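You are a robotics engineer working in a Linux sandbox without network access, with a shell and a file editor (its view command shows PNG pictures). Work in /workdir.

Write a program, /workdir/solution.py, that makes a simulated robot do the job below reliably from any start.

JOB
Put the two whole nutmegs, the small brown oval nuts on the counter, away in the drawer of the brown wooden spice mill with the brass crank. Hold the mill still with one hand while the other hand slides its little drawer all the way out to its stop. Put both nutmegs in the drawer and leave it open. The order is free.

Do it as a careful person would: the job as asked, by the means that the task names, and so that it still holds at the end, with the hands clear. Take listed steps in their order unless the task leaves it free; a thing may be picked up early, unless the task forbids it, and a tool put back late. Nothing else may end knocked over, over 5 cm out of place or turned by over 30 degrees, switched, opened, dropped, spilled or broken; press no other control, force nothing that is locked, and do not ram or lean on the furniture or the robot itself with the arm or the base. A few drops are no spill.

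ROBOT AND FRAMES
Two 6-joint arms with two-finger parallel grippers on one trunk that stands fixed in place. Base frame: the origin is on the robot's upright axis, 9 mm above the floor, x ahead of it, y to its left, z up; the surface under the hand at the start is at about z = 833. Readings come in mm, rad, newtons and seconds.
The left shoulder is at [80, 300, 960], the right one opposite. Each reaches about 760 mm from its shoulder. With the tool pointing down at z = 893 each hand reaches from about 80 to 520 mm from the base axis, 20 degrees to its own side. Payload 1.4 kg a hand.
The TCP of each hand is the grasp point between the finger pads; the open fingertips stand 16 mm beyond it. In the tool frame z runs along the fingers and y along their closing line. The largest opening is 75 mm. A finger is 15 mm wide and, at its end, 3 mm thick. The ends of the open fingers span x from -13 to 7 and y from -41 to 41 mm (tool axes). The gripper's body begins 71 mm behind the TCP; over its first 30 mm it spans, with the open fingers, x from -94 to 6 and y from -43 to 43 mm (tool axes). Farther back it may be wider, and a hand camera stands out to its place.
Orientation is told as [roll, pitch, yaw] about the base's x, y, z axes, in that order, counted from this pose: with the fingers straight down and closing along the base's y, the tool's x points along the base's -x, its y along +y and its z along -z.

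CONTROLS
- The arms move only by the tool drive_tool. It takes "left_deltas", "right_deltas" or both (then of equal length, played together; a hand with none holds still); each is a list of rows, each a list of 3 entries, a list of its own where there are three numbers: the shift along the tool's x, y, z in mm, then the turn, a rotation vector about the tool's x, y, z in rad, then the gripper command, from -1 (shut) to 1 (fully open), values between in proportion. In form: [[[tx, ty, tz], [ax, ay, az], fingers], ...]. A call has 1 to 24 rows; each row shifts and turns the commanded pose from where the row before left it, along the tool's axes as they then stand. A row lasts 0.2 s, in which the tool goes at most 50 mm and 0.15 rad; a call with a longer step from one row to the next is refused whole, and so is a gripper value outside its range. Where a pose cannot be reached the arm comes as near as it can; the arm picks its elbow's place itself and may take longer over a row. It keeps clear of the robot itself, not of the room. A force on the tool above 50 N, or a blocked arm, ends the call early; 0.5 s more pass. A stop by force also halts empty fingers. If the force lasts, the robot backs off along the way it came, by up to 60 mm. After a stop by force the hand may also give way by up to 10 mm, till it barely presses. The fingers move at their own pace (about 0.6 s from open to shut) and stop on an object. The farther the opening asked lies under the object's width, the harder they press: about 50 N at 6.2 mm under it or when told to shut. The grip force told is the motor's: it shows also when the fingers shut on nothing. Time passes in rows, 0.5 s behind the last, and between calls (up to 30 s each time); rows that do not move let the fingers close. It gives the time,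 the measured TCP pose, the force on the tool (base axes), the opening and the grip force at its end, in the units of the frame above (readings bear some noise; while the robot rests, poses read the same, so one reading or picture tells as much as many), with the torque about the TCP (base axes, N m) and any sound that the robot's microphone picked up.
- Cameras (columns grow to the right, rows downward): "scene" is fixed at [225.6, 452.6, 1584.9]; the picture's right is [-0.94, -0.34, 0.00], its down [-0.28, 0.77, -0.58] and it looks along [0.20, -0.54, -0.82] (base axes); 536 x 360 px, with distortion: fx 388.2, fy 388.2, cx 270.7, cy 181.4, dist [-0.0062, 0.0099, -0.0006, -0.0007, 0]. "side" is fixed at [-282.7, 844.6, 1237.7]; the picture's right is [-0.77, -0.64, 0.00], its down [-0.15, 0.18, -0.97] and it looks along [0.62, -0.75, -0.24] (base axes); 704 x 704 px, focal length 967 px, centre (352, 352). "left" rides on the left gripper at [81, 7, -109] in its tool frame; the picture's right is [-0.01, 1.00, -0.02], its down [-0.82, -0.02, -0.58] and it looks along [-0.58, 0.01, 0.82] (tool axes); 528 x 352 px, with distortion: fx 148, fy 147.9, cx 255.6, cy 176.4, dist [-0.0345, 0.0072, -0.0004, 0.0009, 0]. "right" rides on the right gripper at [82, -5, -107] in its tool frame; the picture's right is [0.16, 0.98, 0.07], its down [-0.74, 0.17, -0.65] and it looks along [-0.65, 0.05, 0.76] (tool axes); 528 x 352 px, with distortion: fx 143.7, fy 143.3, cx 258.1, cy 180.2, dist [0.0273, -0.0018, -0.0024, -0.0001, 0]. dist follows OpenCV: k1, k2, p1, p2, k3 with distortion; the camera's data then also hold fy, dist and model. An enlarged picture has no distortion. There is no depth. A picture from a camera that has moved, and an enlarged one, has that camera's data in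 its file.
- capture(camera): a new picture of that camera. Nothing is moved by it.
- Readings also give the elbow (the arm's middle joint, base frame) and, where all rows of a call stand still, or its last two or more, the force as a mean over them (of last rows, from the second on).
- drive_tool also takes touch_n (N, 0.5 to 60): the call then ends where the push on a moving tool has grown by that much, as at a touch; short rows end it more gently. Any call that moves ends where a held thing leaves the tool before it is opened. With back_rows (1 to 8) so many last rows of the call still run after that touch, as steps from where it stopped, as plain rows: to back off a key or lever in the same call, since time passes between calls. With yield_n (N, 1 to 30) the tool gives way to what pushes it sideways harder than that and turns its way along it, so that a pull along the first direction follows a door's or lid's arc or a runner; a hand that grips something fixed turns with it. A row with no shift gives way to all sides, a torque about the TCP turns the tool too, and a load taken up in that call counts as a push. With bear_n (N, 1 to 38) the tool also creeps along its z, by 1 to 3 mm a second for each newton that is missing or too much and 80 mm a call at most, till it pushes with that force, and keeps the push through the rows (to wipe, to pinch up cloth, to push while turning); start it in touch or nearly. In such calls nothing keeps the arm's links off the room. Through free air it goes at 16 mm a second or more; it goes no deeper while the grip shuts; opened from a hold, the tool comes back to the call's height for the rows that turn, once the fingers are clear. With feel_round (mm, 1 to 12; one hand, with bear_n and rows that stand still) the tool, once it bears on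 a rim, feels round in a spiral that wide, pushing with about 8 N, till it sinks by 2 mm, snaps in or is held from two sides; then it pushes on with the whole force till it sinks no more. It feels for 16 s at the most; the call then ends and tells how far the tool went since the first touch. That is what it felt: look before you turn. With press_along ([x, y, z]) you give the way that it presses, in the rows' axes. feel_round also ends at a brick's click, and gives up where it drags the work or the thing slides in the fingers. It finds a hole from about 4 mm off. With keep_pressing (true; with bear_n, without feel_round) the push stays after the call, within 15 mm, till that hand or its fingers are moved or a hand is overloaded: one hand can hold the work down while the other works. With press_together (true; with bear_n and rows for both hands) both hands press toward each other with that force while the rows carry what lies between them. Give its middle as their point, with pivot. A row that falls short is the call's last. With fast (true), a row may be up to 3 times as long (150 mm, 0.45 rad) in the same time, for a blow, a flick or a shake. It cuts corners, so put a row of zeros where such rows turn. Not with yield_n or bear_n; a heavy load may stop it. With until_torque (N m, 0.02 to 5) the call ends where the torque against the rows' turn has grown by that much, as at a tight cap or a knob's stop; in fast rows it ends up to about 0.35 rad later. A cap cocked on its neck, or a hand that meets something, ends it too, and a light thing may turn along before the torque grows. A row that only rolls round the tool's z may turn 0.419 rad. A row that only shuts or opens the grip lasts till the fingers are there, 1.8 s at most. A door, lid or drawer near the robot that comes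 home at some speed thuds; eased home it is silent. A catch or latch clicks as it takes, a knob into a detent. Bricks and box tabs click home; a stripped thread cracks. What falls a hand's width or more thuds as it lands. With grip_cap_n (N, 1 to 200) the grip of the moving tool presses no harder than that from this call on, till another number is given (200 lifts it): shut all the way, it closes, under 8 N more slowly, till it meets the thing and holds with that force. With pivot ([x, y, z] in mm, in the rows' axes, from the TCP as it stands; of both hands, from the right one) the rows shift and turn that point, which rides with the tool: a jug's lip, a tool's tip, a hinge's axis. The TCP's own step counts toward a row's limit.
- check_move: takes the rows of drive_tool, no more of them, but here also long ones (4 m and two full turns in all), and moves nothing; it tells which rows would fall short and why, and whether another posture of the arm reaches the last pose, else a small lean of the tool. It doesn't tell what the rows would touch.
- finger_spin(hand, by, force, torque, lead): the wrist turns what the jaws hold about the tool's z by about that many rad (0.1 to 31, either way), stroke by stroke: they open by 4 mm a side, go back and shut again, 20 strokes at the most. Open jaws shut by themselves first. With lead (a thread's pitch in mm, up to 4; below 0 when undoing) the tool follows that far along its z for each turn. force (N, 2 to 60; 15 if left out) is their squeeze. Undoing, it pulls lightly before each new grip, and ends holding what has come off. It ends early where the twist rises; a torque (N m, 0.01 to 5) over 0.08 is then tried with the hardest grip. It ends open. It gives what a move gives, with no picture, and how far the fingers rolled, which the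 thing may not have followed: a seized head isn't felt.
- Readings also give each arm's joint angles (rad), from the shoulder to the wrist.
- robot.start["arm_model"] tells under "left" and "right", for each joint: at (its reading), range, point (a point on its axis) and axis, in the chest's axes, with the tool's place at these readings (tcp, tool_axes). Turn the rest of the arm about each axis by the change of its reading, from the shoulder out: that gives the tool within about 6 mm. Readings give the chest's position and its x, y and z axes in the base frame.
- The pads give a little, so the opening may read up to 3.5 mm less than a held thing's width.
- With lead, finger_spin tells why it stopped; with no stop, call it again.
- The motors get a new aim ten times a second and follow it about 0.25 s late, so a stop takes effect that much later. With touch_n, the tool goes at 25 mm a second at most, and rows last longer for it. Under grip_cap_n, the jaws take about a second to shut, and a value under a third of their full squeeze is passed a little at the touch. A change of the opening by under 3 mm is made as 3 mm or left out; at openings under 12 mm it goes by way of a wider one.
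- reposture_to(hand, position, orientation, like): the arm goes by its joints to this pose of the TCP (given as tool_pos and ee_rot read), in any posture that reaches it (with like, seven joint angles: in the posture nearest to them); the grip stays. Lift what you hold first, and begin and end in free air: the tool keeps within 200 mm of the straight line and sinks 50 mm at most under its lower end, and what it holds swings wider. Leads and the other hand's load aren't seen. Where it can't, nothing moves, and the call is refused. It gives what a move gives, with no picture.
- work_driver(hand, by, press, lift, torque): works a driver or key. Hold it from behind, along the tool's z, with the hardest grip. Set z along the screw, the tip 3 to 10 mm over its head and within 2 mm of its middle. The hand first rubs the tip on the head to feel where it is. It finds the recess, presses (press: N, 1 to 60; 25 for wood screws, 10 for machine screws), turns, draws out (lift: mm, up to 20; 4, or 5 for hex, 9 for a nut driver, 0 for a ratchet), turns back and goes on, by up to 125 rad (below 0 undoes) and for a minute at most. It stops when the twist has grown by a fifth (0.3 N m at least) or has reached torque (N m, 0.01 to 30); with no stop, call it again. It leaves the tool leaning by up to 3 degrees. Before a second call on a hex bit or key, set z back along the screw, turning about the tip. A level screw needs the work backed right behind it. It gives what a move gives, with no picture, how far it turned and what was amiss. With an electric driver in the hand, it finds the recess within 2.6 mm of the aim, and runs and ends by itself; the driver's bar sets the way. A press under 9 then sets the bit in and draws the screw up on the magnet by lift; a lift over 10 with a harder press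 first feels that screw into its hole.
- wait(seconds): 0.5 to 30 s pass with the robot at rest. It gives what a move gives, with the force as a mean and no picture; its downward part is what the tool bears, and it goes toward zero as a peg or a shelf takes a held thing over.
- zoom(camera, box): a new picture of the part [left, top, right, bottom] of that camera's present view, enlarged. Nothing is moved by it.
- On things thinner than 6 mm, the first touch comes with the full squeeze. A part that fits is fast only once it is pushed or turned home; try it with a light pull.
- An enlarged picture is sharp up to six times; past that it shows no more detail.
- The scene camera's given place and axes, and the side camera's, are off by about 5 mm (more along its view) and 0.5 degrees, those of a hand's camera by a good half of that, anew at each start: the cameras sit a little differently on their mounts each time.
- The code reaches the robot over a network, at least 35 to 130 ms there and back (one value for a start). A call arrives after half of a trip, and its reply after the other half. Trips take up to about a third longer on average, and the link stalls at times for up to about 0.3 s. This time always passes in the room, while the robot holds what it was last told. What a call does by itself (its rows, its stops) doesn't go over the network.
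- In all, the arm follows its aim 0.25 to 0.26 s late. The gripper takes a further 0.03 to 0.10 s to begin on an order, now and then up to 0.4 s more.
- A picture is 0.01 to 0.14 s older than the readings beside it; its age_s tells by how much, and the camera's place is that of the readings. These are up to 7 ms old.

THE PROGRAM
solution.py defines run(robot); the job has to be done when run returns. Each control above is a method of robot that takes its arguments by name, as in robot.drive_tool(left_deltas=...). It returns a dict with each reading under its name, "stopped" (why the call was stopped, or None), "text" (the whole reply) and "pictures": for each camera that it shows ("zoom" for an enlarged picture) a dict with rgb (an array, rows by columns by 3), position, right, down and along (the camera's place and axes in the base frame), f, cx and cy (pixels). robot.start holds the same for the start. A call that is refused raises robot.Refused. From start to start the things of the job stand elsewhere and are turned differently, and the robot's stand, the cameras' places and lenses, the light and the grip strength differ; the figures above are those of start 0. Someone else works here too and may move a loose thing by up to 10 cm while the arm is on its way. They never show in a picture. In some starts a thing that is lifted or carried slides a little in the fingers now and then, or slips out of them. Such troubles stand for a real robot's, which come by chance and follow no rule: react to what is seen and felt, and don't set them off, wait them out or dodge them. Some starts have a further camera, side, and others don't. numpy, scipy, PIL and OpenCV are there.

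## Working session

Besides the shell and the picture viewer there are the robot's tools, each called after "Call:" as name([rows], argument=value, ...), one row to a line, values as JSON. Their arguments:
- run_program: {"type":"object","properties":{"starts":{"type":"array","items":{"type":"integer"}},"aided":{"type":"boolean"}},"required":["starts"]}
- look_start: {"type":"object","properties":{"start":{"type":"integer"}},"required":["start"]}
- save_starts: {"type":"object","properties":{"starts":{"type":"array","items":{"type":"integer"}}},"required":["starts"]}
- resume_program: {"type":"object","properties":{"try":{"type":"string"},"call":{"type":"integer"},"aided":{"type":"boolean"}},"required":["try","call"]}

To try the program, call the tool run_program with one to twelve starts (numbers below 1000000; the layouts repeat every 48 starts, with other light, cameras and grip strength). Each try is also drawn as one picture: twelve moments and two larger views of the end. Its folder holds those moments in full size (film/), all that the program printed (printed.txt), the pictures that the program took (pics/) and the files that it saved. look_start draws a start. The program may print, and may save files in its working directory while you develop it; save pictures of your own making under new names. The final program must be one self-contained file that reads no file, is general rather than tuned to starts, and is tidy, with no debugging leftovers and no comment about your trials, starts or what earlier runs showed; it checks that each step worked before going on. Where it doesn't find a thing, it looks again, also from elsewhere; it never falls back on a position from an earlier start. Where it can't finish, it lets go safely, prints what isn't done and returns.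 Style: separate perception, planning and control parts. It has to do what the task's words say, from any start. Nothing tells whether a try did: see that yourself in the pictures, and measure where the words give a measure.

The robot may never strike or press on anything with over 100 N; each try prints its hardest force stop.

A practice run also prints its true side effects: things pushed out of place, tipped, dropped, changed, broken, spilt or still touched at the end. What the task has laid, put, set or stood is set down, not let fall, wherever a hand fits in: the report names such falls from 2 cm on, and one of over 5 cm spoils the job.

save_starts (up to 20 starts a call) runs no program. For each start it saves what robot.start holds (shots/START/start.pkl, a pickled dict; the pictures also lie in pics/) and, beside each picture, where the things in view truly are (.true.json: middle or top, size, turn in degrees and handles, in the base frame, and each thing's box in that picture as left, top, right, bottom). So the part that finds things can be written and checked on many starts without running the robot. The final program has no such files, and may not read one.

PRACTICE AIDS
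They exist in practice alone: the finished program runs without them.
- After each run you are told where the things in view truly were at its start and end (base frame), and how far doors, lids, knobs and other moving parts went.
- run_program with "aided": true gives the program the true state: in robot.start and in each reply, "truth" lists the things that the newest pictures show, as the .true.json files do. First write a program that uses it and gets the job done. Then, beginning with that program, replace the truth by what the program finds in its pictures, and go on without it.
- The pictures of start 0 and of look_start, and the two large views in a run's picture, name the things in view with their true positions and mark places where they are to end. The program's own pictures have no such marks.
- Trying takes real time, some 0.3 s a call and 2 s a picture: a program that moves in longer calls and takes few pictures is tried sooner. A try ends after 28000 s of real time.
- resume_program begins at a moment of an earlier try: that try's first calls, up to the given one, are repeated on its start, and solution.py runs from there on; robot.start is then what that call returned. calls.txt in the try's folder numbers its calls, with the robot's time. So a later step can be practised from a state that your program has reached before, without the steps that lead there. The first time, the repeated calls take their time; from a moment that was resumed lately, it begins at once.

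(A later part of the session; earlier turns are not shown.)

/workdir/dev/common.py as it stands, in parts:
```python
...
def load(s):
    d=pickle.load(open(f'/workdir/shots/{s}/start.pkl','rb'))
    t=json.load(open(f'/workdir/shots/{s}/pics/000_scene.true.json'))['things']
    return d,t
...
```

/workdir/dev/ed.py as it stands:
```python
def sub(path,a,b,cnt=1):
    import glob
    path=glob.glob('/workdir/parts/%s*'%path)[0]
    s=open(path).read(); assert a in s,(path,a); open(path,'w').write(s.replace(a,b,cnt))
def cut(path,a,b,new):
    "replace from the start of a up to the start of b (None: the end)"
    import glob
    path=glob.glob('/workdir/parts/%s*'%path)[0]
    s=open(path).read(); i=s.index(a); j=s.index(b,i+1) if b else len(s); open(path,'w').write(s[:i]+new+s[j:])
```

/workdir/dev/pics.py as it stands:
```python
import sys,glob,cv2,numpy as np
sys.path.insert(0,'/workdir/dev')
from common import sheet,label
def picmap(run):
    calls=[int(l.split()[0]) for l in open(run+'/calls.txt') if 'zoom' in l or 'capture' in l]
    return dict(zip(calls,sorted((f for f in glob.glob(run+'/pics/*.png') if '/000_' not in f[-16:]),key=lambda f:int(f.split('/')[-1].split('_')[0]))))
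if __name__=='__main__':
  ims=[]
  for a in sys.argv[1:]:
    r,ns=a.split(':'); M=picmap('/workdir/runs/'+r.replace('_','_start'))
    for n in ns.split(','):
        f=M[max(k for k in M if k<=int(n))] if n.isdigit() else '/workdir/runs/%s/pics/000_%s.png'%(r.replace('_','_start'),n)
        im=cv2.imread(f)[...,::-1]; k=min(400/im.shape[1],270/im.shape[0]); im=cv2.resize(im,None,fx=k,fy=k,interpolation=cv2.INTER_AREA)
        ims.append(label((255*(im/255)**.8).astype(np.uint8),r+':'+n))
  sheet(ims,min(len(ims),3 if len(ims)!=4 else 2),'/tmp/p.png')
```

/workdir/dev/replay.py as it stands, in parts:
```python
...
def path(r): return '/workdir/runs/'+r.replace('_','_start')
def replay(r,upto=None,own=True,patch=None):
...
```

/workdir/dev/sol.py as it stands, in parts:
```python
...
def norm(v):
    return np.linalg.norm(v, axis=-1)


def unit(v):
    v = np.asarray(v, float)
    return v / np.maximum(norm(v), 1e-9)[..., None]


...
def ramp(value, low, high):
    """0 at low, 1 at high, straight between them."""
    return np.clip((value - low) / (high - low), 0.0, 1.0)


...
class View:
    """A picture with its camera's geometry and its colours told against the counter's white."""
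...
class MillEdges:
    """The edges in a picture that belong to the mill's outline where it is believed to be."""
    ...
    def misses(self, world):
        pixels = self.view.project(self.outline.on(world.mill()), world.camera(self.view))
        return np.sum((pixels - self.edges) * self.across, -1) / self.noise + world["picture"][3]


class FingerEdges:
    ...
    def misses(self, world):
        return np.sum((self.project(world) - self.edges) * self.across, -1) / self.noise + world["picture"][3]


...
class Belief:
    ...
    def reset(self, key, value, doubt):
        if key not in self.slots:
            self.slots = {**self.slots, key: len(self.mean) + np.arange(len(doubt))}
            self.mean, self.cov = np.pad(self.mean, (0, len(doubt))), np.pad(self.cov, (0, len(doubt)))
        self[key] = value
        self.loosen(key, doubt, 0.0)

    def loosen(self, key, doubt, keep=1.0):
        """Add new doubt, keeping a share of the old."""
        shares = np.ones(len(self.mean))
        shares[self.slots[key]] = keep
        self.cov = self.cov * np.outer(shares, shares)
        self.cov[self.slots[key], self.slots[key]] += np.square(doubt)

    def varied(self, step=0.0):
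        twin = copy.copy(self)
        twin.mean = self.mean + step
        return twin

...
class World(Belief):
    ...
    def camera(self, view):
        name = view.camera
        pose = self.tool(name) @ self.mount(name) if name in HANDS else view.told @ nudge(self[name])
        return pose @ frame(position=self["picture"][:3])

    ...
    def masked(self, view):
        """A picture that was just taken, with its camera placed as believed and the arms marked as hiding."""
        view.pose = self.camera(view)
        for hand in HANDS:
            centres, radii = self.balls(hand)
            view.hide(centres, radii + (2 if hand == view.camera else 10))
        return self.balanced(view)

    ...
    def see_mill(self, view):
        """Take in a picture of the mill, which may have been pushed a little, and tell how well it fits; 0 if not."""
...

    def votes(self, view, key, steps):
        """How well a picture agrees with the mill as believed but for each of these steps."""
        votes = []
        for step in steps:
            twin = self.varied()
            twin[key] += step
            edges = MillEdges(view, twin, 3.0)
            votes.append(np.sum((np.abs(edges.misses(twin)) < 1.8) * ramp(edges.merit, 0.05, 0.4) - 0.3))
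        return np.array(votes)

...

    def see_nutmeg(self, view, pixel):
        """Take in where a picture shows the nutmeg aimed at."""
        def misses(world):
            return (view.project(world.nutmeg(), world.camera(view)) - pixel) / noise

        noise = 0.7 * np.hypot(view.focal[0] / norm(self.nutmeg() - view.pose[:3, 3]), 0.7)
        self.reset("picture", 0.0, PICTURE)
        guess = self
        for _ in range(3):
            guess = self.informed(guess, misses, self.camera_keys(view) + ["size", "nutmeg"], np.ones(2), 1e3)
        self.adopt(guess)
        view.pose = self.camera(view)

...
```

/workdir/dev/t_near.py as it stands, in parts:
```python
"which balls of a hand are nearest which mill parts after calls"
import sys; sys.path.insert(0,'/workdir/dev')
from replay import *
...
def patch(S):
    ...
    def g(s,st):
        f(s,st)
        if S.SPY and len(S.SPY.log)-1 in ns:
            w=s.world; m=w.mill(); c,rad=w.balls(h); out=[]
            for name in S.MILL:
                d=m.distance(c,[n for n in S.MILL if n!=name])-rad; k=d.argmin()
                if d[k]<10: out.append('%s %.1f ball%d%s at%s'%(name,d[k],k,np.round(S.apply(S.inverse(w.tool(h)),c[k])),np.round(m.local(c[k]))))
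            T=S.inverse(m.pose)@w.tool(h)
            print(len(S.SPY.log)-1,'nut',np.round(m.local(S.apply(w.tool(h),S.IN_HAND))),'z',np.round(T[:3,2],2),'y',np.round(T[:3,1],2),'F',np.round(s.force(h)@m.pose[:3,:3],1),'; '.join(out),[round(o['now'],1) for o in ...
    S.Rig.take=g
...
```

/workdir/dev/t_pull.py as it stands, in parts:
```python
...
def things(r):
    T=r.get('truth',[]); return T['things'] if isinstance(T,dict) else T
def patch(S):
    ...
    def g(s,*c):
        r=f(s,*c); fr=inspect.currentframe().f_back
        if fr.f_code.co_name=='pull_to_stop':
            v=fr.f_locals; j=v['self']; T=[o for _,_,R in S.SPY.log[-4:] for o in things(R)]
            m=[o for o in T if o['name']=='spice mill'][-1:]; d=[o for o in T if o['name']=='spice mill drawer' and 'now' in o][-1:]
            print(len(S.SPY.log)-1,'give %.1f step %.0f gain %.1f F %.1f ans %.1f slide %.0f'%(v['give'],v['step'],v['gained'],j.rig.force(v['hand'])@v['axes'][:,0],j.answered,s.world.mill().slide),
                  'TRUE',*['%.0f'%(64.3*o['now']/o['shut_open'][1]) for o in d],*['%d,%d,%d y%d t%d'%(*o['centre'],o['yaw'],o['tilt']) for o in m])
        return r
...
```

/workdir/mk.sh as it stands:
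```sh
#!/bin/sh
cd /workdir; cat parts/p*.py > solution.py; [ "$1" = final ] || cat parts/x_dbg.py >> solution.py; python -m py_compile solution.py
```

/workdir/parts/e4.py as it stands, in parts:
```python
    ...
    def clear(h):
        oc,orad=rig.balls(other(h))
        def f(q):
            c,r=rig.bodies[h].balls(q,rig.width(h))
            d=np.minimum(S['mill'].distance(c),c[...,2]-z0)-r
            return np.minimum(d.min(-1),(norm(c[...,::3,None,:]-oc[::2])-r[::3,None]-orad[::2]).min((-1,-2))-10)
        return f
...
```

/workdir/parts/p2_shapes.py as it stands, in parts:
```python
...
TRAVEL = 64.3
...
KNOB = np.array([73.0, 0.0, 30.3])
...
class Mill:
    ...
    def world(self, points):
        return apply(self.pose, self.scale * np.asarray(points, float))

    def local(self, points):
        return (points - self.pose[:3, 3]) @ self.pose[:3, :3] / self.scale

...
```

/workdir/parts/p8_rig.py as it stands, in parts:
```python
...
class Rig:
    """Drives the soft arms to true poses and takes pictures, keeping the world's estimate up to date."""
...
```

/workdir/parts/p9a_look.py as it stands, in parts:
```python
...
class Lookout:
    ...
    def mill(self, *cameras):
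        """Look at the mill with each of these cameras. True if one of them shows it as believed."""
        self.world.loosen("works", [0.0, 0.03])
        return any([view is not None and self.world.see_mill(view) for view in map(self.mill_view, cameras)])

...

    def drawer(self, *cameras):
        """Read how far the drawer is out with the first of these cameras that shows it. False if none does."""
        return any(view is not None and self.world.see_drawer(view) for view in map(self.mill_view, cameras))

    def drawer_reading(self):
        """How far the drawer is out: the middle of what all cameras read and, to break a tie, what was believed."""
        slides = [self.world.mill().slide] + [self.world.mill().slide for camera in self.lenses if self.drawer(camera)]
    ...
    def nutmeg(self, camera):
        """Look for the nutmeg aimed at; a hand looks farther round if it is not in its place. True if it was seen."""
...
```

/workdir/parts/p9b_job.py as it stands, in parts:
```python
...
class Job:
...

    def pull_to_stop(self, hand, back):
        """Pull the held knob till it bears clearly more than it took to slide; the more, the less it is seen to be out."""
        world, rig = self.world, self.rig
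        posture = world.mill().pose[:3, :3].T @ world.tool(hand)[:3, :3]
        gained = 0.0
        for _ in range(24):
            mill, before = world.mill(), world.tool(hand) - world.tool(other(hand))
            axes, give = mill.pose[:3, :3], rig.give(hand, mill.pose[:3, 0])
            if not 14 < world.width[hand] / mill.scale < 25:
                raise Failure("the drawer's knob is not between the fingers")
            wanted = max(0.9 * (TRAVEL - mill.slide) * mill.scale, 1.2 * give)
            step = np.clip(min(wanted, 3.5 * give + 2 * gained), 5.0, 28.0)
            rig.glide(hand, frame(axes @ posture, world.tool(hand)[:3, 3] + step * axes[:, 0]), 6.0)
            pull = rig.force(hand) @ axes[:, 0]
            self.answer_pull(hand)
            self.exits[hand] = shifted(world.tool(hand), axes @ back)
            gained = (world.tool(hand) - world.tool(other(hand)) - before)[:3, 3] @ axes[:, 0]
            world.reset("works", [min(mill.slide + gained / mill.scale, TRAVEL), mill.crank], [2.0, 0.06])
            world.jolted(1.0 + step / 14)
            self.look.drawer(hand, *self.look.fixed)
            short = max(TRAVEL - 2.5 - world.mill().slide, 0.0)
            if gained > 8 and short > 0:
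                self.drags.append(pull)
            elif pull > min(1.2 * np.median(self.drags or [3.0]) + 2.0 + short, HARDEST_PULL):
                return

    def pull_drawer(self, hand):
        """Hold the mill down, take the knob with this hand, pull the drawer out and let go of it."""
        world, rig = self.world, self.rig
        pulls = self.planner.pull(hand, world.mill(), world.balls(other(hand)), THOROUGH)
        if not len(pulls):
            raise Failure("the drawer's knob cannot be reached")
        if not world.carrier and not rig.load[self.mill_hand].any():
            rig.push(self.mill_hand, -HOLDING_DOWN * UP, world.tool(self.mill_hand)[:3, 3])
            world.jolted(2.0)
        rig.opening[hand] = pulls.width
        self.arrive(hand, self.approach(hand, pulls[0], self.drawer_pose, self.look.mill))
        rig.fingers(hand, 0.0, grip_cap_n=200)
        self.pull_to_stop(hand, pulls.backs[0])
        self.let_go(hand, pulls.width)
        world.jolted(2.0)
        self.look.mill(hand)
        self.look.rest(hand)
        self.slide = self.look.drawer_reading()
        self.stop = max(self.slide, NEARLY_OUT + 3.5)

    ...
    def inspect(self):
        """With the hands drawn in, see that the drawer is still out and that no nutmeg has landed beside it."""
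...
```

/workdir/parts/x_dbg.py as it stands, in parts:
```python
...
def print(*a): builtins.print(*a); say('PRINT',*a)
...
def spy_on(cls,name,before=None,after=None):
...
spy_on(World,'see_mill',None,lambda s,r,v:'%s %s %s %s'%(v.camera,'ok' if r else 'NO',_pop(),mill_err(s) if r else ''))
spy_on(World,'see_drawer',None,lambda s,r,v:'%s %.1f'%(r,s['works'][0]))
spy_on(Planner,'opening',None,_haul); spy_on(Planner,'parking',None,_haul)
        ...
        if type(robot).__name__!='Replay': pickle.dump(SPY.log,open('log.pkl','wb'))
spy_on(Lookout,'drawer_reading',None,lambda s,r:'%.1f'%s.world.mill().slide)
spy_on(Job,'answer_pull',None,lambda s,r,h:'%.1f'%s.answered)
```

View /tmp/p.png

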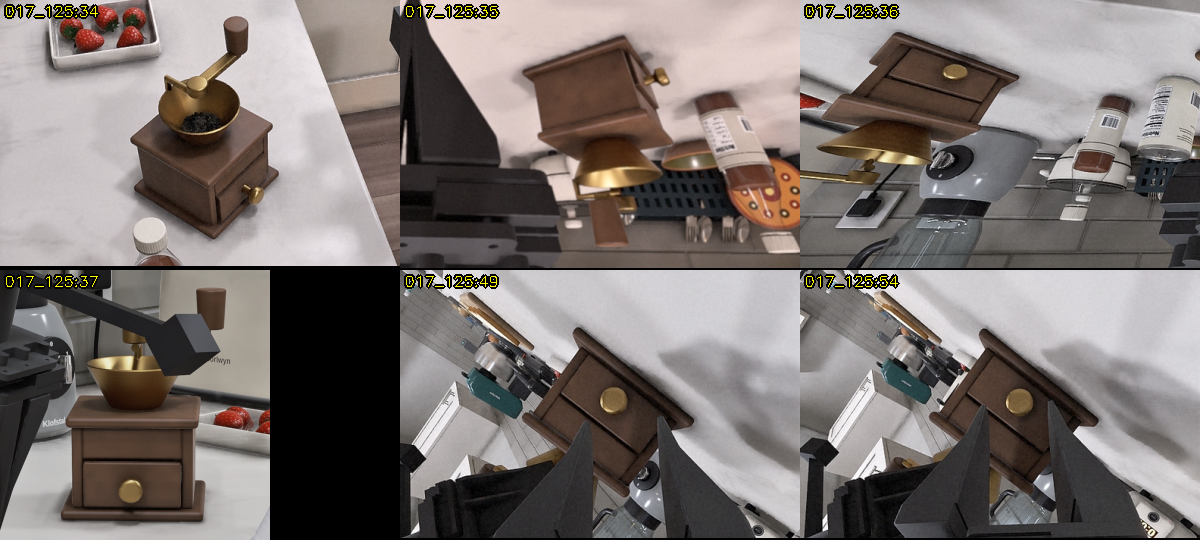

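```bash
cd /workdir && sed -n '/^class View/,/^class MillEdges/p' parts/p3_view.py; sed -n '1,/def fit_mill/p' parts/p4_world.py
```

```text
class View:
    """A picture with its camera's geometry and its colours told against the counter's white."""

    def __init__(self, camera, picture):
        self.camera = camera
        axes = np.array([picture["right"], picture["down"], picture["along"]]).T
        self.told = self.pose = frame(Rotation.from_matrix(axes).as_matrix(), picture["position"])
        self.focal = np.array([picture["f"], picture.get("fy", picture["f"])])
        self.middle = np.array([picture["cx"], picture["cy"]]) - 0.5
        self.dist = np.array(picture.get("dist", np.zeros(5)), float)
        self.rgb = cv2.GaussianBlur(np.asarray(picture["rgb"], np.float32), (0, 0), 0.7)
        self.size = np.array(self.rgb.shape[1::-1])
        self.clear = np.ones(self.rgb.shape[:2], np.float32)
        self.balance(self.rgb[::3, ::3].reshape(-1, 3))

    def balance(self, dots):
        """Take the lighter ones of these colours for white."""
        dim, bright = np.percentile(dots.min(1), [68, 93])
        white = np.median(dots[(dots.min(1) >= dim) & (dots.min(1) <= bright)], 0)
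        self.tone = ((self.rgb + 3) / (white + 3)).astype(np.float32)
        red, green, blue = np.moveaxis(np.log(self.tone), -1, 0)
        self.brown = ramp(red - blue, 0.2, 0.42) * ramp(red - green, 0.04, 0.16) * ramp(red - green, 0.95, 0.7)
        self.wood = self.brown * ramp(red - green, 0.14, 0.27) * ramp(green, -0.5, -0.85)
        self.black = ramp(red, -0.8, -1.3) * ramp(red - blue, 0.35, 0.15)

    def pixels(self, local):
        """Pixels of points given in the camera's axes."""
        flat = local[..., :2] / np.maximum(local[..., 2:], 1e-3)
        x, y = np.moveaxis(np.clip(flat, -2.5, 2.5), -1, 0)
        k1, k2, p1, p2, k3 = self.dist
        r2 = np.minimum(x * x + y * y, 1.2 * np.sum((self.size / 2 / self.focal) ** 2))
        bent = flat * (1 + r2 * (k1 + r2 * (k2 + r2 * k3)))[..., None]
        bent += np.stack([2 * p1 * x * y + p2 * (r2 + 2 * x * x), p1 * (r2 + 2 * y * y) + 2 * p2 * x * y], -1)
        return self.middle + self.focal * bent

    def project(self, points, pose=None):
        pose = self.pose if pose is None else pose
        return self.pixels((np.asarray(points, float) - pose[:3, 3]) @ pose[:3, :3])

    def rays(self, pixels):
        """Unit directions, in the camera's axes, in which these pixels look."""
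        local = np.concatenate([(pixels - self.middle) / self.focal, np.ones(pixels.shape[:-1] + (1,))], -1)
        for _ in range(12):
            local[..., :2] += 0.8 * (pixels - self.pixels(local)) / self.focal
        return unit(local)

    def meet(self, pixels, height):
        """Where the rays of these pixels meet a level plane."""
        rays = self.rays(pixels) @ self.pose[:3, :3].T
        return self.pose[:3, 3] + rays * (height - self.pose[2, 3]) / np.minimum(rays[..., 2:], -1e-3)

    def shows(self, pixels, border=1):
        """Which pixels lie in the picture and are not hidden."""
        inside = np.all((pixels >= border) & (pixels <= self.size - 1 - border), -1)
        return inside & (sample(self.clear, pixels) > 0.9)

    def hide(self, centres, radii):
        """Mark what these balls cover as hidden."""
        circle = heading(np.arange(14) * np.pi / 7)
        for centre, radius in zip(apply(inverse(self.pose), centres), radii):
            if norm(centre) > 1.05 * radius and centre[2] > 0:
                axes = tool_frame(centre, centre, [0.6, 0.8, 0])
                rim = apply(axes, circle * radius / np.sqrt(1 - (radius / norm(centre)) ** 2))
                rim[:, 2] = np.maximum(rim[:, 2], 0.1 * norm(rim))
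                cv2.fillPoly(self.clear, [np.round(self.pixels(rim)).astype(np.int32)], 0.0)

    def silhouette(self, mill, spare):
        """The pixels that the mill covers, with some mm to spare."""
        mask = np.zeros(self.clear.shape, np.uint8)
        for name, part in MILL.items():
            spread = (part.edge + spare) * np.vstack([np.eye(3), -np.eye(3)])
            corners = (apply(mill.seat(name), part.corners())[:, None] + spread).reshape(-1, 3)
            local = apply(inverse(self.pose), mill.world(corners))
            local = local[local[:, 2] > 0.1 * norm(local)]
            if len(local) > 2:
                cv2.fillPoly(mask, [cv2.convexHull(np.round(self.pixels(local)).astype(np.int32))], 1)
        return mask > 0


@dataclass
class Outline:
    """Visible outline points of the mill's parts, in the axes of the mill that they were made for."""
    mill: Mill
    points: np.ndarray
    normals: np.ndarray
    names: np.ndarray
    outer: np.ndarray

    def keep(self, which):
        return Outline(self.mill, self.points[which], self.normals[which], self.names[which], self.outer[which])

    def on(self, mill, aside=0.0):
        """The points in the base frame, on a mill that has changed a little."""
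        slid = np.outer(np.isin(self.names, DRAWER), [mill.slide - self.mill.slide, 0, 0])
        swung = np.isin(self.names, CRANK)[:, None] * (mill.crank - self.mill.crank) * np.cross(UP, self.points)
        return mill.world(self.points + slid + swung + aside)


def mill_outline(mill, eye, spacing=4.0):
    """The mill's outline against the room, and that of brass against wood, as seen from a place."""
    eye = mill.local(eye)
    points, normals, names, fans = [], [], [], {}
    for name, part in MILL.items():
        corners = apply(mill.seat(name), part.corners())
        centre = corners.mean(0)
        rays = (corners - eye) @ tool_frame(eye, centre - eye, [0.31, 0.17, -0.93])[:3, :3]
        flat = rays[:, :2] / np.maximum(rays[:, 2:], 1.0)
        ring = corners[cv2.convexHull(flat.astype(np.float32), returnPoints=False)[:, 0]]
        sides = np.roll(ring, -1, 0) - ring
        outward = unit(np.cross(sides, ring - eye))
        outward *= np.sign(np.sum(outward * (ring - centre), -1))[:, None]
        ends = np.cumsum(norm(sides))
        along = np.arange(spacing / 2, ends[-1], spacing)
        k = np.searchsorted(ends, along)
        points.append(ring[k] + sides[k] - unit(sides[k]) * (ends[k] - along)[:, None] + part.edge * outward[k])
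        normals.append(outward[k])
        names += [name] * len(k)
        fans[name] = outward, centre, norm(corners - centre).max() + part.edge
    points, normals, names = np.concatenate(points), np.concatenate(normals), np.array(names)
    rays = points + 1.5 * normals - eye
    seen, outer, on_wood = np.ones(len(points), bool), np.ones(len(points), bool), np.zeros(len(points), bool)
    for name, (outward, centre, radius) in fans.items():
        part, to_part = MILL[name], inverse(mill.seat(name))
        k = np.flatnonzero(((rays @ outward.T).max(1) < part.edge + 0.5) & (names != name))
        way = unit(rays[k])
        ranges = (way @ (centre - eye))[:, None] + np.linspace(-radius, radius, 25)
        depth = part.distance(apply(to_part, eye + ranges[..., None] * way[:, None]))
        nearest = ranges[np.arange(len(k)), np.maximum(depth, 0).argmin(1)]
        seen[k] &= (nearest > norm(rays[k])) & (part.distance(apply(to_part, points[k])) > 1.0)
        outer[k] = False
        on_wood[k] |= name in WOOD
    return Outline(mill, points, normals, names, outer).keep(seen & (outer | (on_wood != np.isin(names, WOOD))))


def find_edges(view, pixels, across, span, shade):
    """Across each outline pixel, the likeliest edge with the shade on its inner side, and its merit."""
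    steps = np.arange(-np.ceil(span.max(initial=2)) - 4, np.ceil(span.max(initial=2)) + 5)
    line = pixels[:, None] + steps[:, None] * across[:, None]
    band = line + np.array([-1.2, 0, 1.2])[:, None, None, None] * (across[:, ::-1] * [1, -1])[:, None]
    slope = norm(np.gradient(sample(view.tone, band).mean(0), axis=1))
    shaded = ndimage.uniform_filter1d(sample(shade, band).mean(0), 3, axis=1)
    merit = np.tanh(slope / 0.09) * np.roll(shaded, 2, 1) * (1 - 0.7 * np.roll(shaded, -3, 1))
    merit *= (slope >= np.roll(slope, 1, 1)) & (slope >= np.roll(slope, -1, 1)) & (np.abs(steps) <= span[:, None])
    merit *= view.shows(line)
    rows = np.arange(len(pixels))
    best = np.clip((merit * np.exp(-(steps / span[:, None]) ** 2)).argmax(1), 1, len(steps) - 2)
    before, peak, after = (slope[rows, best + k] for k in (-1, 0, 1))
    offset = steps[best] + np.clip((after - before) / np.maximum(4 * peak - 2 * before - 2 * after, 1e-6), -0.5, 0.5)
    return pixels + offset[:, None] * across, merit[rows, best]


class MillEdges:


class Belief:
    """A joint Gaussian estimate of named groups of numbers."""

    def __init__(self):
        self.mean, self.cov, self.slots = np.zeros(0), np.zeros((0, 0)), {}

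    def __getitem__(self, key):
        return self.mean[self.slots[key]]

    def __setitem__(self, key, value):
        self.mean[self.slots[key]] = value

    def doubt(self, key):
        return np.sqrt(np.abs(np.diag(self.cov)[self.slots[key]]))

    def reset(self, key, value, doubt):
        if key not in self.slots:
            self.slots = {**self.slots, key: len(self.mean) + np.arange(len(doubt))}
            self.mean, self.cov = np.pad(self.mean, (0, len(doubt))), np.pad(self.cov, (0, len(doubt)))
        self[key] = value
        self.loosen(key, doubt, 0.0)

    def loosen(self, key, doubt, keep=1.0):
        """Add new doubt, keeping a share of the old."""
        shares = np.ones(len(self.mean))
        shares[self.slots[key]] = keep
        self.cov = self.cov * np.outer(shares, shares)
        self.cov[self.slots[key], self.slots[key]] += np.square(doubt)

    def varied(self, step=0.0):
        twin = copy.copy(self)
        twin.mean = self.mean + step
        return twin

    def adopt(self, twin):
        self.mean, self.cov, self.slots = twin.mean, twin.cov, twin.slots

    def slopes(self, measure, keys):
        """A measure's values and their derivatives by all numbers; only those under the keys can matter."""
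        values = measure(self)
        slopes = np.zeros(values.shape + self.mean.shape)
        for k in np.concatenate([self.slots[key] for key in keys]):
            if self.cov[k, k] > 0:
                slopes[..., k] = (measure(self.varied(1e-5 * np.eye(len(self.mean))[k])) - values) / 1e-5
        return values, slopes

    def informed(self, guess, measure, keys, weight, tolerance):
        """The belief once it is known that a measure, linearised at a guess, is about zero; large misses count less."""
        misses, slopes = guess.slopes(measure, keys)
        result = guess.varied()
        for _ in range(5):
            left = misses + slopes @ (result.mean - guess.mean)
            weighted = slopes.T * weight / (1 + (left / tolerance) ** 2) ** 2
            cov = np.linalg.solve(np.eye(len(self.mean)) + self.cov @ weighted @ slopes, self.cov)
            result.mean = self.mean - cov @ weighted @ (misses + slopes @ (self.mean - guess.mean))
        result.cov = (cov + cov.T) / 2
        return result


PLAY = np.array([1.5, 1.5, 1.5, 0.006, 0.006, 0.006])
LOADED_PLAY = 3 * PLAY
PICTURE = np.array([0.4, 0.4, 0.8, 0.3])


class World(Belief):
    """What is known of the counter, the mill and the nutmeg aimed at, and of the errors of joints and cameras."""

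    def __init__(self, bodies):
        super().__init__()
        self.bodies = bodies
        self.angles, self.width, self.carrier = {}, {}, None
        for hand in HANDS:
            self.reset((hand, "joints"), 0.0, np.radians([1.0, 1.2, 1.2, 2.6, 2.6, 2.6]))
            self.reset((hand, "play"), 0.0, PLAY)
            self.reset(hand, 0.0, [2.5, 2.5, 3.5, 0.005, 0.005, 0.005])
        for camera in ("scene", "side"):
            self.reset(camera, 0.0, [5.0, 5.0, 9.0, 0.009, 0.009, 0.009])
        self.reset("picture", 0.0, PICTURE)
        self.reset("size", [0.0, 1.0], [35.0, 0.02])
        self.reset("mill", 0.0, np.zeros(6))
        self.reset("works", 0.0, [1.0, 0.06])
        self.reset("nutmeg", 0.0, np.zeros(3))

    def joints(self, hand):
        return self.angles[hand] + self[hand, "joints"]

    def tool(self, hand):
        return self.bodies[hand].arm.pose(self.joints(hand)) @ nudge(self[hand, "play"])

    def mount(self, hand):
        return self.bodies[hand].camera @ nudge(self[hand])

    def camera(self, view):
        name = view.camera
        pose = self.tool(name) @ self.mount(name) if name in HANDS else view.told @ nudge(self[name])
        return pose @ frame(position=self["picture"][:3])

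    def balls(self, hand):
        return self.bodies[hand].balls(self.bodies[hand].arm.solve(self.tool(hand)), self.width[hand])

    def counter(self):
        return self["size"][0]

    def mill(self):
        place = self["mill"]
        pose = frame(turn([place[3], place[4], 0]) @ turn(place[5] * UP), place[:3] + self.counter() * UP)
        return Mill(pose, self["size"].prod() / NOMINAL_COUNTER, *self["works"])

    def nutmeg(self):
        return self["nutmeg"] + self.counter() * UP

    def put_mill(self, pose):
        lean = np.cross(UP, pose[:3, 2])
        self["mill"] = [*(pose[:3, 3] - self.counter() * UP), *lean[:2], bearing(turn(-lean) @ pose[:3, 0])]

    def moved(self, hand, angles, width):
        """Follow an arm to new readings; a carried mill goes along."""
        way = norm(angles - self.angles.get(hand, angles))
        grip = inverse(self.tool(hand)) @ self.mill().pose if hand == self.carrier else None
        self.angles, self.width = {**self.angles, hand: angles}, {**self.width, hand: width}
        keep = np.exp(-way / (0.7 if grip is None else 3.0))
        self[hand, "play"] *= keep
        self.loosen((hand, "play"), (PLAY if grip is None else LOADED_PLAY) * np.sqrt(1 - keep ** 2), keep)
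        if grip is not None:
            self.put_mill(self.tool(hand) @ grip)
            self.loosen("mill", np.sqrt(way) * np.array([6, 6, 6, 0.035, 0.035, 0.035]))

    def lifted(self, hand):
        self.carrier = hand
        self.loosen((hand, "play"), LOADED_PLAY)

    def landed(self, doubt):
        """The carried mill stands on the counter again, so many mm from where it is believed to."""
        self.reset((self.carrier, "play"), 0.0, PLAY)
        self.reset("mill", self["mill"] * [1, 1, 0, 0, 0, 1], [doubt, doubt, 0, 0, 0, doubt / 100])
        self.carrier = None

    def jolted(self, doubt):
        """The mill may have been pushed by some mm."""
        free = float(self.carrier is not None)
        self.loosen("mill", doubt * np.array([1, 1, 0.8 * free, 0.007 * free, 0.007 * free, 0.009]))

    def masked(self, view):
        """A picture that was just taken, with its camera placed as believed and the arms marked as hiding."""
        view.pose = self.camera(view)
        for hand in HANDS:
            centres, radii = self.balls(hand)
            view.hide(centres, radii + (2 if hand == view.camera else 10))
        return self.balanced(view)

    def balanced(self, view):
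        """The picture with its colours told against the counter round the mill, if enough of that shows."""
        if self.counter() and not self.carrier:
            radius, angle = grid(np.arange(110, 330, 20), np.arange(0, 2 * np.pi, 0.1))
            around = view.project(self.mill().pose[:3, 3] + radius[:, None] * heading(angle))
            if view.shows(around).sum() > 100:
                view.balance(sample(view.rgb, around[view.shows(around)]))
        return view

    @staticmethod
    def camera_keys(view):
        name = view.camera
        return [name, "picture"] + ([(name, "joints"), (name, "play")] if name in HANDS else [])

    def rough_guess(self, view, keys):
        """The variation, along the three most doubtful ways, that lays the mill's outline best over the picture."""
        outline = mill_outline(self.mill(), self.camera(view)[:3, 3], 6.0)
        places = view.project(outline.on(self.mill()), self.camera(view))
        outline = outline.keep(outline.outer & np.all(np.abs(places / view.size - 0.5) < 0.55, -1))
        if len(outline.points) < 8:
            return self
        sides = np.array([-3.0, 4.5])[:, None, None] * outline.normals
        pixels, slopes = self.slopes(lambda w: view.project(outline.on(w.mill(), sides), w.camera(view)), keys)
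        flat = slopes[0].reshape(-1, len(self.mean))
        spread, ways = np.linalg.eigh(flat @ self.cov @ flat.T)
        amounts = np.stack(grid(*(np.linspace(-3, 3, count) for count in (7, 15, 21))), -1)
        steps = amounts @ (self.cov @ flat.T @ ways[:, -3:] / np.sqrt(spread[-3:])).T
        inner, outer = np.moveaxis(pixels[..., None] + slopes @ steps.T, -1, 1)
        return self.varied(steps[np.argmax(contrast(view, inner, outer, view.brown) - 0.004 * norm(amounts) ** 2)])

    def fitted(self, view, kind, keys, reaches, rough=False):
        """The belief after matching edges of a kind in a picture, the edges, and which of them agree with it."""
        prior = self.varied()
        prior.reset("picture", 0.0, PICTURE)
        guess = prior.rough_guess(view, keys) if rough else prior
        for reach in reaches:
            edges = kind(view, guess, reach)
            guess = prior.informed(guess, edges.misses, keys, edges.merit * 0.4 * min(4 / reach, 1), 0.4 * reach)
        return guess, edges, (np.abs(edges.misses(guess)) < 1.3) & (edges.merit > 0.08)

    def fit_mill(self, view):
```

```bash
cd /workdir && mkdir -p /tmp/dr && cat > dev/c_drawer.py <<'E'
"collect drawer readings (world before, views, truth) and drops from tries"
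import sys; sys.path.insert(0,'/workdir/dev')
from replay import *
import inspect,copy
for r in sys.argv[1:]:
    out=[]
    def patch(S):
        cur=[]
        fv=S.Rig.view
        def view(s,*a):
            v=fv(s,*a); cur.append((len(S.SPY.log)-1,a[0])); return v
        S.Rig.view=view
        def truth():
            d=[o for _,_,R in S.SPY.log for o in S.things(R) if o['name']=='spice mill drawer' and 'now' in o]
            return 64.3*d[-1]['now']/d[-1]['shut_open'][1] if d else 0
        for name in 'drawer_reading','drawer':
            def wrap(f,name=name):
                def g(s,*a):
                    if inspect.currentframe().f_back.f_code.co_name!='pull_to_stop' and name=='drawer': return f(s,*a)
                    w=pickle.dumps(s.world); cur.clear(); x=f(s,*a); out.append((name,w,list(cur),truth(),s.world.mill().slide)); return x
                return g
            setattr(S.Lookout,name,wrap(getattr(S.Lookout,name)))
    replay(r,None,patch=patch)
    pickle.dump(out,open('/tmp/dr/%s.pkl'%r,'wb')); print(r,len(out),flush=True)
E
(python dev/c_drawer.py 017_121 017_122 017_123 017_124 017_125 017_126 016_98 016_104 016_113 016_116 > /tmp/c1 2>&1 &  python dev/c_drawer.py 017_127 017_128 017_130 017_134 017_136 017_141 016_117 016_118 016_119 016_114 > /tmp/c2 2>&1; wait); cat /tmp/c1 /tmp/c2
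```

```text
017_121 14
017_122 14
017_123 10
017_124 16
Setback: the drawer's knob is not between the fingers.
Setback: the drawer's knob is not between the fingers.
Setback: the drawer's knob is not between the fingers.
Setback: the drawer's knob is not between the fingers.
Setback: the drawer's knob is not between the fingers.
Setback: the drawer's knob is not between the fingers.
Setback: the right hand does not see what it reaches for.
Not done: the drawer is not out to its stop.
Not done: only 0 of the nutmegs went in.
Not done: the result was not checked.
017_125 8
017_126 11
016_98 12
016_104 11
016_113 11
016_116 11
017_127 11
017_128 11
017_130 11
017_134 11
017_136 29
017_141 12
016_117 13
Setback: the right arm finds no free way.
Setback: the right arm finds no free way.
016_118 17
016_119 12
Setback: the left arm stopped (stopped in row 3 (left hand): the force on the tool passed its limit at 50 N (the readings are from after the stop); the commanded pose is now the measured one).
016_114 16
```

```bash
cd /workdir && cat dev/lib.py | head -30; cat > dev/t_dr.py <<'E'
import sys; sys.path.insert(0,'/workdir/dev')
from replay import *
import lib; from sol import *
import glob
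def cases(r):
    log=pickle.load(open(path(r)+'/log.pkl','rb')); pm=picmap(path(r))
    for name,w,cur,T,got in pickle.load(open('/tmp/dr/%s.pkl'%r,'rb')):
        w=pickle.loads(w)
        views=[w.masked(View(c,{**list(log[k][2]['pictures'].values())[0],'rgb':cv2.imread(pm[k])[...,::-1].copy()})) for k,c in cur]
        yield name,cur[0][0],w,views,T,got
if __name__=='__main__':
  out=[]
  for r in sys.argv[2:]:
    for name,k,w,views,T,got in cases(r):
        if name!='drawer_reading': continue
        w.reset('works',[T,w.mill().crank],[0.1,0.06])
        views=[v for v in views if w.see_mill(v)]
        rec={}
        for v in views:
            rows=[]
            for s in np.linspace(0,TRAVEL,23):
                t=w.varied(); t['works']=[s,w.mill().crank]; e=MillEdges(v,t,3.0)
                hit=(np.abs(e.misses(t))<1.8)*ramp(e.merit,0.05,0.4)
                eye=t.mill().local(t.camera(v)[:3,3]); d=unit(e.outline.points-eye)*norm(eye-[60,0,30])
                wt=1/np.maximum(1-cdist(d,d)/4,0).sum(1)
                rows.append([np.sum(hit-.3),np.sum((hit-.3)*wt),np.sum((hit-.5)*wt),np.sum((hit-.7)*wt),np.sum(hit-.7)])
            rec[v.camera]=np.array(rows)
        out.append((r,k,T,got,rec))
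  pickle.dump(out,open(sys.argv[1],'wb'))
E
(python dev/t_dr.py /tmp/v1.pkl 017_121 017_122 017_123 017_124 017_125 017_126 016_98 016_104 016_113 016_116 > /tmp/c1 2>&1 &  python dev/t_dr.py /tmp/v2.pkl 017_127 017_128 017_130 017_134 017_136 017_141 016_117 016_118 016_119 016_114 > /tmp/c2 2>&1; wait); cat /tmp/c1 /tmp/c2; cat > /tmp/a.py <<'E'
import pickle,numpy as np
D=pickle.load(open('/tmp/v1.pkl','rb'))+pickle.load(open('/tmp/v2.pkl','rb'))
S=np.linspace(0,64.3,23); print(len(D))
for j in range(5):
    m=[];ms=[]
    for r,k,T,got,rec in D:
        f=lambda v: v[abs(S-T)<3].max()-v[abs(S-T)>7].max()
        m.append(f(sum(rec.values())[:,j])); ms+=[f(v[:,j]) for v in rec.values()]
    print(j,'joint',np.sort(m)[:10].round(1),np.median(m).round(1),'single',np.sort(ms)[:12].round(1),np.median(ms).round(1))
print(np.sort([got-T for r,k,T,got,rec in D]).round(1))
E
python /tmp/a.py
```

```text
from common import *
import sys, time
np.set_printoptions(precision=2,suppress=True,linewidth=170)
_src=''.join(open(f).read() for f in sorted(glob.glob('/workdir/parts/p*.py')))
if open('/workdir/dev/sol.py').read()!=_src: open('/workdir/dev/sol.py','w').write(_src)
from sol import *
import sol
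def tmill(s):
    T=truth(load(s)[1]); return Mill(frame(turn(UP*T['ang']),[*T['c'],T['z']]),(T['size'][0]/120+T['size'][2]/142.2)/2)
def draw(v,mill,pose=None,k=1):
    pose=v.pose if pose is None else pose
    im=cv2.resize((255*(v.rgb/255)**.7*(0.7+0.3*v.clear[...,None]*np.array([1,1,0])+np.array([0,0,.3]))).astype(np.uint8),None,fx=k,fy=k,interpolation=cv2.INTER_CUBIC)
    o=mill_outline(mill,pose[:3,3]); px=v.project(o.on(mill),pose)
    for p,ou in zip(px,o.outer):
        if abs(p).max()<5000: cv2.circle(im,tuple((((p+.5)*k-.5)*16).astype(int)),14,(0,255,0) if ou else (0,255,255),-1,16,4)
    return im
def rd(d,h): return frame(Rotation.from_euler("xyz", d[h + "_ee_rot"]).as_matrix()*[-1,1,-1], d[h + "_tool_pos"])
def mkworld(d):
    B={h:Body(Arm(d['arm_model'][h],np.array(d['chest position'])),inverse(rd(d,h))@View(h,d['pictures'][h]).pose) for h in HANDS}
    w=World(B)
    for h in HANDS: w.moved(h,B[h].arm.solve(rd(d,h)),d[h+'_width'])
    return w
Traceback (most recent call last):
  File "/workdir/dev/t_dr.py", line 14, in <module>
    for name,k,w,views,T,got in cases(r):
                                ~~~~~^^^
  File "/workdir/dev/t_dr.py", line 8, in cases
    w=pickle.loads(w)
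AttributeError: Can't get attribute 'World' on <module 'sol' from '/workdir/dev/sol.py'>Traceback (most recent call last):
  File "/tmp/a.py", line 2, in <module>
    D=pickle.load(open('/tmp/v1.pkl','rb'))+pickle.load(open('/tmp/v2.pkl','rb'))
                  ~~~~^^^^^^^^^^^^^^^^^^^^
FileNotFoundError: [Errno 2] No such file or directory: '/tmp/v1.pkl'
```

```bash
cd /workdir && python dev/t_dr.py /tmp/v1.pkl 017_121 017_122 017_123 017_124 017_125 017_126 016_98 016_104 016_113 016_116; python /tmp/a.py
```

```text
106Traceback (most recent call last):
  File "/tmp/a.py", line 8, in <module>
    m.append(f(sum(rec.values())[:,j])); ms+=[f(v[:,j]) for v in rec.values()]
               ~~~~~~~~~~~~~~~~~^^^^^
TypeError: 'int' object is not subscriptable
```

```bash
cd /workdir && sed -i 's/^S=np/print([d[:4] for d in D if not d[4]]); D=[d for d in D if d[4]]\nS=np/' /tmp/a.py; python /tmp/a.py
```

```text
[('017_136', 162, 64.38573333333332, np.float64(63.981133649320135))]
105
0 joint [10.  12.9 14.6 15.7 26.  26.9 28.7 35.1 35.2 35.2] 66.6 single [-9.5 -9.5 -9.4 -9.2 -8.4 -8.4 -8.3 -8.  -7.7 -7.4 -7.  -7. ] 16.2
1 joint [10.5 12.9 13.2 13.8 23.2 24.2 24.8 25.  27.7 28.8] 52.3 single [-4.3 -1.2 -1.1 -0.8 -0.7 -0.6 -0.5 -0.5 -0.4 -0.4 -0.4 -0.4] 12.4
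2 joint [10.2 12.4 12.9 13.5 24.6 25.1 26.2 26.3 27.2 27.9] 52.2 single [-5.1 -1.5 -0.8 -0.7 -0.7 -0.5 -0.5 -0.4 -0.4 -0.3 -0.3 -0.3] 12.0
3 joint [ 9.9 11.7 12.9 13.3 23.9 25.4 25.9 26.  26.7 27.5] 48.8 single [-5.9 -1.9 -0.8 -0.7 -0.4 -0.4 -0.4 -0.3 -0.3 -0.2 -0.2 -0.2] 10.5
4 joint [13.  13.8 15.3 15.7 28.6 30.8 31.7 32.7 32.8 34.3] 62.1 single [-9.7 -4.1 -3.  -3.  -3.  -2.7 -2.7 -2.7 -2.7 -2.7 -2.7 -2. ] 13.8
[-1.1 -0.4 -0.4 -0.4 -0.4 -0.4 -0.4 -0.4 -0.4 -0.4 -0.4 -0.3 -0.3 -0.3
 -0.3 -0.3 -0.3 -0.3 -0.3 -0.3 -0.3 -0.3 -0.3 -0.2 -0.2 -0.2 -0.2 -0.2
 -0.2 -0.2 -0.2 -0.2 -0.2 -0.2 -0.2 -0.2 -0.1 -0.1 -0.1 -0.1 -0.1 -0.1
 -0.1 -0.1 -0.1 -0.1 -0.1 -0.   0.   0.   0.   0.   0.   0.   0.   0.
  0.   0.   0.   0.   0.   0.   0.   0.   0.   0.   0.   0.1  0.1  0.1
  0.1  0.1  0.2  0.2  0.2  0.2  0.2  0.2  0.2  0.3  0.3  0.3  0.4  0.4
  0.4  0.4  0.4  0.4  0.4  0.5  0.5  0.5  0.5  0.5  0.5  3.2  5.4 27.7
 27.7 28.  28.7 28.8 28.9 28.9 29. ]
```

```bash
cd /workdir && grep -n "votes(" parts/p*.py; cat > /tmp/e.py <<'E'
import sys; sys.path.insert(0,'/workdir/dev')
from ed import *
cut('p4','    def votes','    def see_nutmeg','''    def agreement(self, view, slide):
        """How well a picture agrees with the drawer being so far out; outlines that run together count as one."""
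        twin = self.varied()
        twin["works"] = [slide, self.mill().crank]
        edges, eye = MillEdges(view, twin, 3.0), self.mill().local(self.camera(view)[:3, 3])
        seen = unit(edges.outline.points - eye) * norm(eye - KNOB)
        crowd = ramp(cdist(seen, seen), 4, 0).sum(1)
        return np.sum(((np.abs(edges.misses(twin)) < 1.8) * ramp(edges.merit, 0.05, 0.4) - 0.5) / crowd)

    def see_drawer(self, views):
        """Read afresh, from all these pictures together, how far the drawer is out."""
        self.loosen("works", [3.0, 0.03])
        views = [view for view in views if self.see_mill(view)]
        slides = np.linspace(0, TRAVEL, 23)
        new = np.abs(slides - self.mill().slide) > 3
        best = np.argmax([sum(self.agreement(view, slide) for view in views) for slide in slides] - 4 * new)
        if new[best]:
            self.reset("works", [slides[best], self.mill().crank], [2.0, 0.06])
            for view in views:
                self.see_mill(view)

''')
cut('p9a','    def drawer(','    def nutmeg(','''    def drawer(self, *cameras):
        """How far the drawer is out, going by these cameras, or by all."""
        self.world.see_drawer([view for view in map(self.mill_view, cameras or self.lenses) if view])
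        return self.world.mill().slide

''')
sub('p9b','drawer_reading','drawer',99)
sub('x_dbg',"spy_on(Lookout,'drawer_reading',None,lambda s,r:'%.1f'%s.world.mill().slide)\n",'')
sub('x_dbg',"'%s %.1f'%(r,s['works'][0])","'%.1f'%s['works'][0]")
E
python /tmp/e.py; ./mk.sh; python -c "
import sys; sys.path.insert(0,'dev'); import lib"; cat > dev/t_dr2.py <<'E'
from t_dr import *
for r in sys.argv[1:]:
    o=[]
    for name,k,w,views,T,got in cases(r):
        if name!='drawer_reading': continue
        e=[]
        for off in (0,-6 if T>30 else 6,5):
            v=pickle.loads(pickle.dumps(w)); v['works']=v['works']+[off,0]; v.see_drawer(views); e.append(v.mill().slide-T)
        o.append('#%d %.0f: %.1f|%s'%(k,T,got-T,' '.join('%.1f'%x for x in e)))
    print(r,'  '.join(o),flush=True)
E
(python dev/t_dr2.py 017_121 017_122 017_123 017_124 017_125 017_126 016_98 016_104 016_113 016_116 > /tmp/c1 2>&1 &  python dev/t_dr2.py 017_127 017_128 017_130 017_134 017_136 017_141 016_117 016_118 016_119 016_114 > /tmp/c2 2>&1; wait); cat /tmp/c1 /tmp/c2
```

```text
parts/p4_world.py:214:    def votes(self, view, key, steps):
parts/p4_world.py:231:        votes = self.votes(view, "works", np.outer(steps, [1, 0]))
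parts/p5_room.py:102:        bare, covered = self.votes(cells)
parts/p5_room.py:110:        bare, covered = self.votes(cells[solid][:, None] + self.CELL * np.arange(int(29 * mill.scale))[:, None] * UP)
parts/p5_room.py:124:    def votes(self, points):
017_121 #29 0: 0.0|-0.1 0.3 0.2  #85 64: 0.0|-0.0 -0.1 0.0  #123 64: 0.0|0.1 -0.1 0.3  #182 64: 0.2|0.2 -0.0 0.3  #190 64: 0.2|0.2 0.0 0.3
017_122 #33 0: 0.0|-0.2 -0.0 -0.0  #99 64: 0.2|0.9 0.8 1.0  #140 64: 0.2|0.8 0.7 0.9  #171 64: 0.2|0.8 0.7 0.8  #179 64: 0.2|0.8 0.7 0.8
017_123 #29 0: 0.4|0.4 0.9 0.8  #81 64: -0.2|0.3 0.2 0.4  #117 64: -0.2|0.2 0.1 0.4  #148 64: -0.2|0.3 0.1 0.4  #156 64: -0.2|0.3 0.2 0.4
017_124 #33 0: 0.0|-0.3 4.6 4.4  #123 64: -1.1|0.6 0.3 0.9  #193 64: 0.1|0.3 -0.4 0.7  #225 64: 0.2|0.4 -0.2 0.7  #277 64: 0.3|0.4 0.1 0.6
017_125 #34 0: 28.7|-0.3 -0.3 -0.3  #66 0: 28.8|-0.3 -0.3 -0.3  #94 0: 27.7|-0.3 -0.3 -0.3  #148 0: 28.0|-0.1 -0.1 -0.1  #175 0: 27.7|-0.3 -0.3 -0.3  #225 0: 29.0|-0.2 -0.2 -0.2  #253 0: 28.9|-0.3 -0.3 -0.3  #298 0: 28.9|-0.1 -0.1 -0.2
017_126 #33 0: 5.4|-0.4 -0.3 -0.3  #103 64: 0.0|1.0 0.9 1.2  #179 64: 0.0|0.8 0.6 0.9  #211 64: 0.0|0.8 0.6 0.9  #271 64: 0.0|0.5 0.2 0.7
016_98 #25 0: 3.2|-0.2 -0.2 -0.2  #79 64: -0.1|0.2 0.1 0.3  #113 64: -0.1|0.3 0.2 0.4  #144 64: -0.1|0.3 0.2 0.4  #152 64: -0.1|0.3 0.2 0.4
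016_104 #29 0: 0.0|-0.4 0.6 0.4  #112 64: -0.1|0.7 0.6 0.8  #182 64: -0.1|0.2 0.1 0.3  #219 64: 0.0|0.2 0.1 0.3  #279 64: 0.0|0.4 0.2 0.5
016_113 #28 0: 0.1|0.0 0.0 0.0  #80 64: -0.2|0.8 0.6 1.0  #119 64: 0.3|0.6 0.4 0.8  #149 62: -0.1|0.7 0.5 0.8  #157 62: 0.5|0.6 0.5 0.7
016_116 #28 0: 0.4|0.1 0.3 0.2  #107 64: 0.4|0.6 -0.2 1.2  #173 64: 0.4|1.0 0.8 1.2  #212 64: 0.4|0.9 0.7 1.1  #265 64: 0.4|0.9 0.8 1.0
017_127 #29 0: 0.0|-0.2 0.0 -0.0  #76 64: -0.2|0.1 0.0 0.2  #148 64: -0.2|0.1 0.0 0.2  #220 64: -0.2|0.1 0.0 0.2  #228 64: -0.2|0.1 0.1 0.2
017_128 #31 0: 0.1|0.1 0.3 0.3  #105 64: 0.5|1.1 0.9 1.2  #141 64: 0.5|1.1 1.0 1.2  #172 64: 0.5|1.1 1.0 1.2  #180 64: 0.5|1.1 1.0 1.2
017_130 #31 0: 0.1|-0.0 0.1 0.1  #110 65: -0.4|-0.0 -0.0 0.1  #181 65: -0.4|-0.0 -0.2 0.1  #213 65: -0.4|-0.0 -0.2 0.1  #275 65: -0.4|0.4 0.3 0.4
017_134 #29 0: 0.3|0.2 0.7 0.7  #105 65: -0.3|-0.2 -0.4 -0.0  #167 65: -0.3|-0.2 -0.4 -0.0  #197 65: -0.3|-0.2 -0.4 -0.1  #247 65: -0.3|0.1 -0.2 0.3
017_136 #31 0: 0.0|-0.0 0.1 0.1  #162 64: -0.4|0.7 0.5 -64.4  #239 64: -0.1|0.4 0.3 0.5  #267 64: -0.1|0.4 0.3 0.5  #273 64: -0.1|0.4 0.3 0.4
017_141 #33 0: 0.5|0.3 5.7 2.0  #92 64: -0.3|-0.1 -0.4 0.1  #129 64: -0.2|-0.0 -0.3 0.2  #164 64: -0.4|0.0 -0.2 0.2  #172 64: -0.2|-0.0 -0.3 0.1
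016_117 #31 0: 0.4|0.1 0.6 0.5  #89 65: -0.4|-0.0 -0.1 0.1  #130 65: -0.4|0.0 -0.1 0.1  #203 65: -0.4|0.0 -0.1 0.2  #211 65: -0.4|0.0 -0.1 0.1
016_118 #25 0: 0.0|-0.4 2.3 2.3  #100 64: -0.1|-0.1 -0.2 -0.1  #136 64: 0.0|0.1 0.0 0.2  #167 61: 0.0|0.2 0.1 0.2  #189 61: -0.0|0.2 0.1 0.3  #204 61: 0.1|0.1 -0.0 0.1  #255 64: -0.2|-0.1 -0.2 -0.0  #268 64: -0.2|0.0 -0.0 0.1
016_119 #25 0: 0.0|-0.0 0.4 0.3  #76 65: -0.3|0.4 0.3 0.6  #116 65: -0.3|0.2 0.0 0.4  #145 65: -0.4|0.2 0.0 0.3  #153 65: -0.3|0.2 0.0 0.3
016_114 #32 0: 0.0|-0.1 0.0 -0.0  #144 65: -0.3|0.1 -0.6 0.3  #208 65: -0.3|0.3 0.1 0.3  #239 65: -0.3|0.3 0.2 0.4  #247 65: -0.3|0.3 0.2 0.3
```

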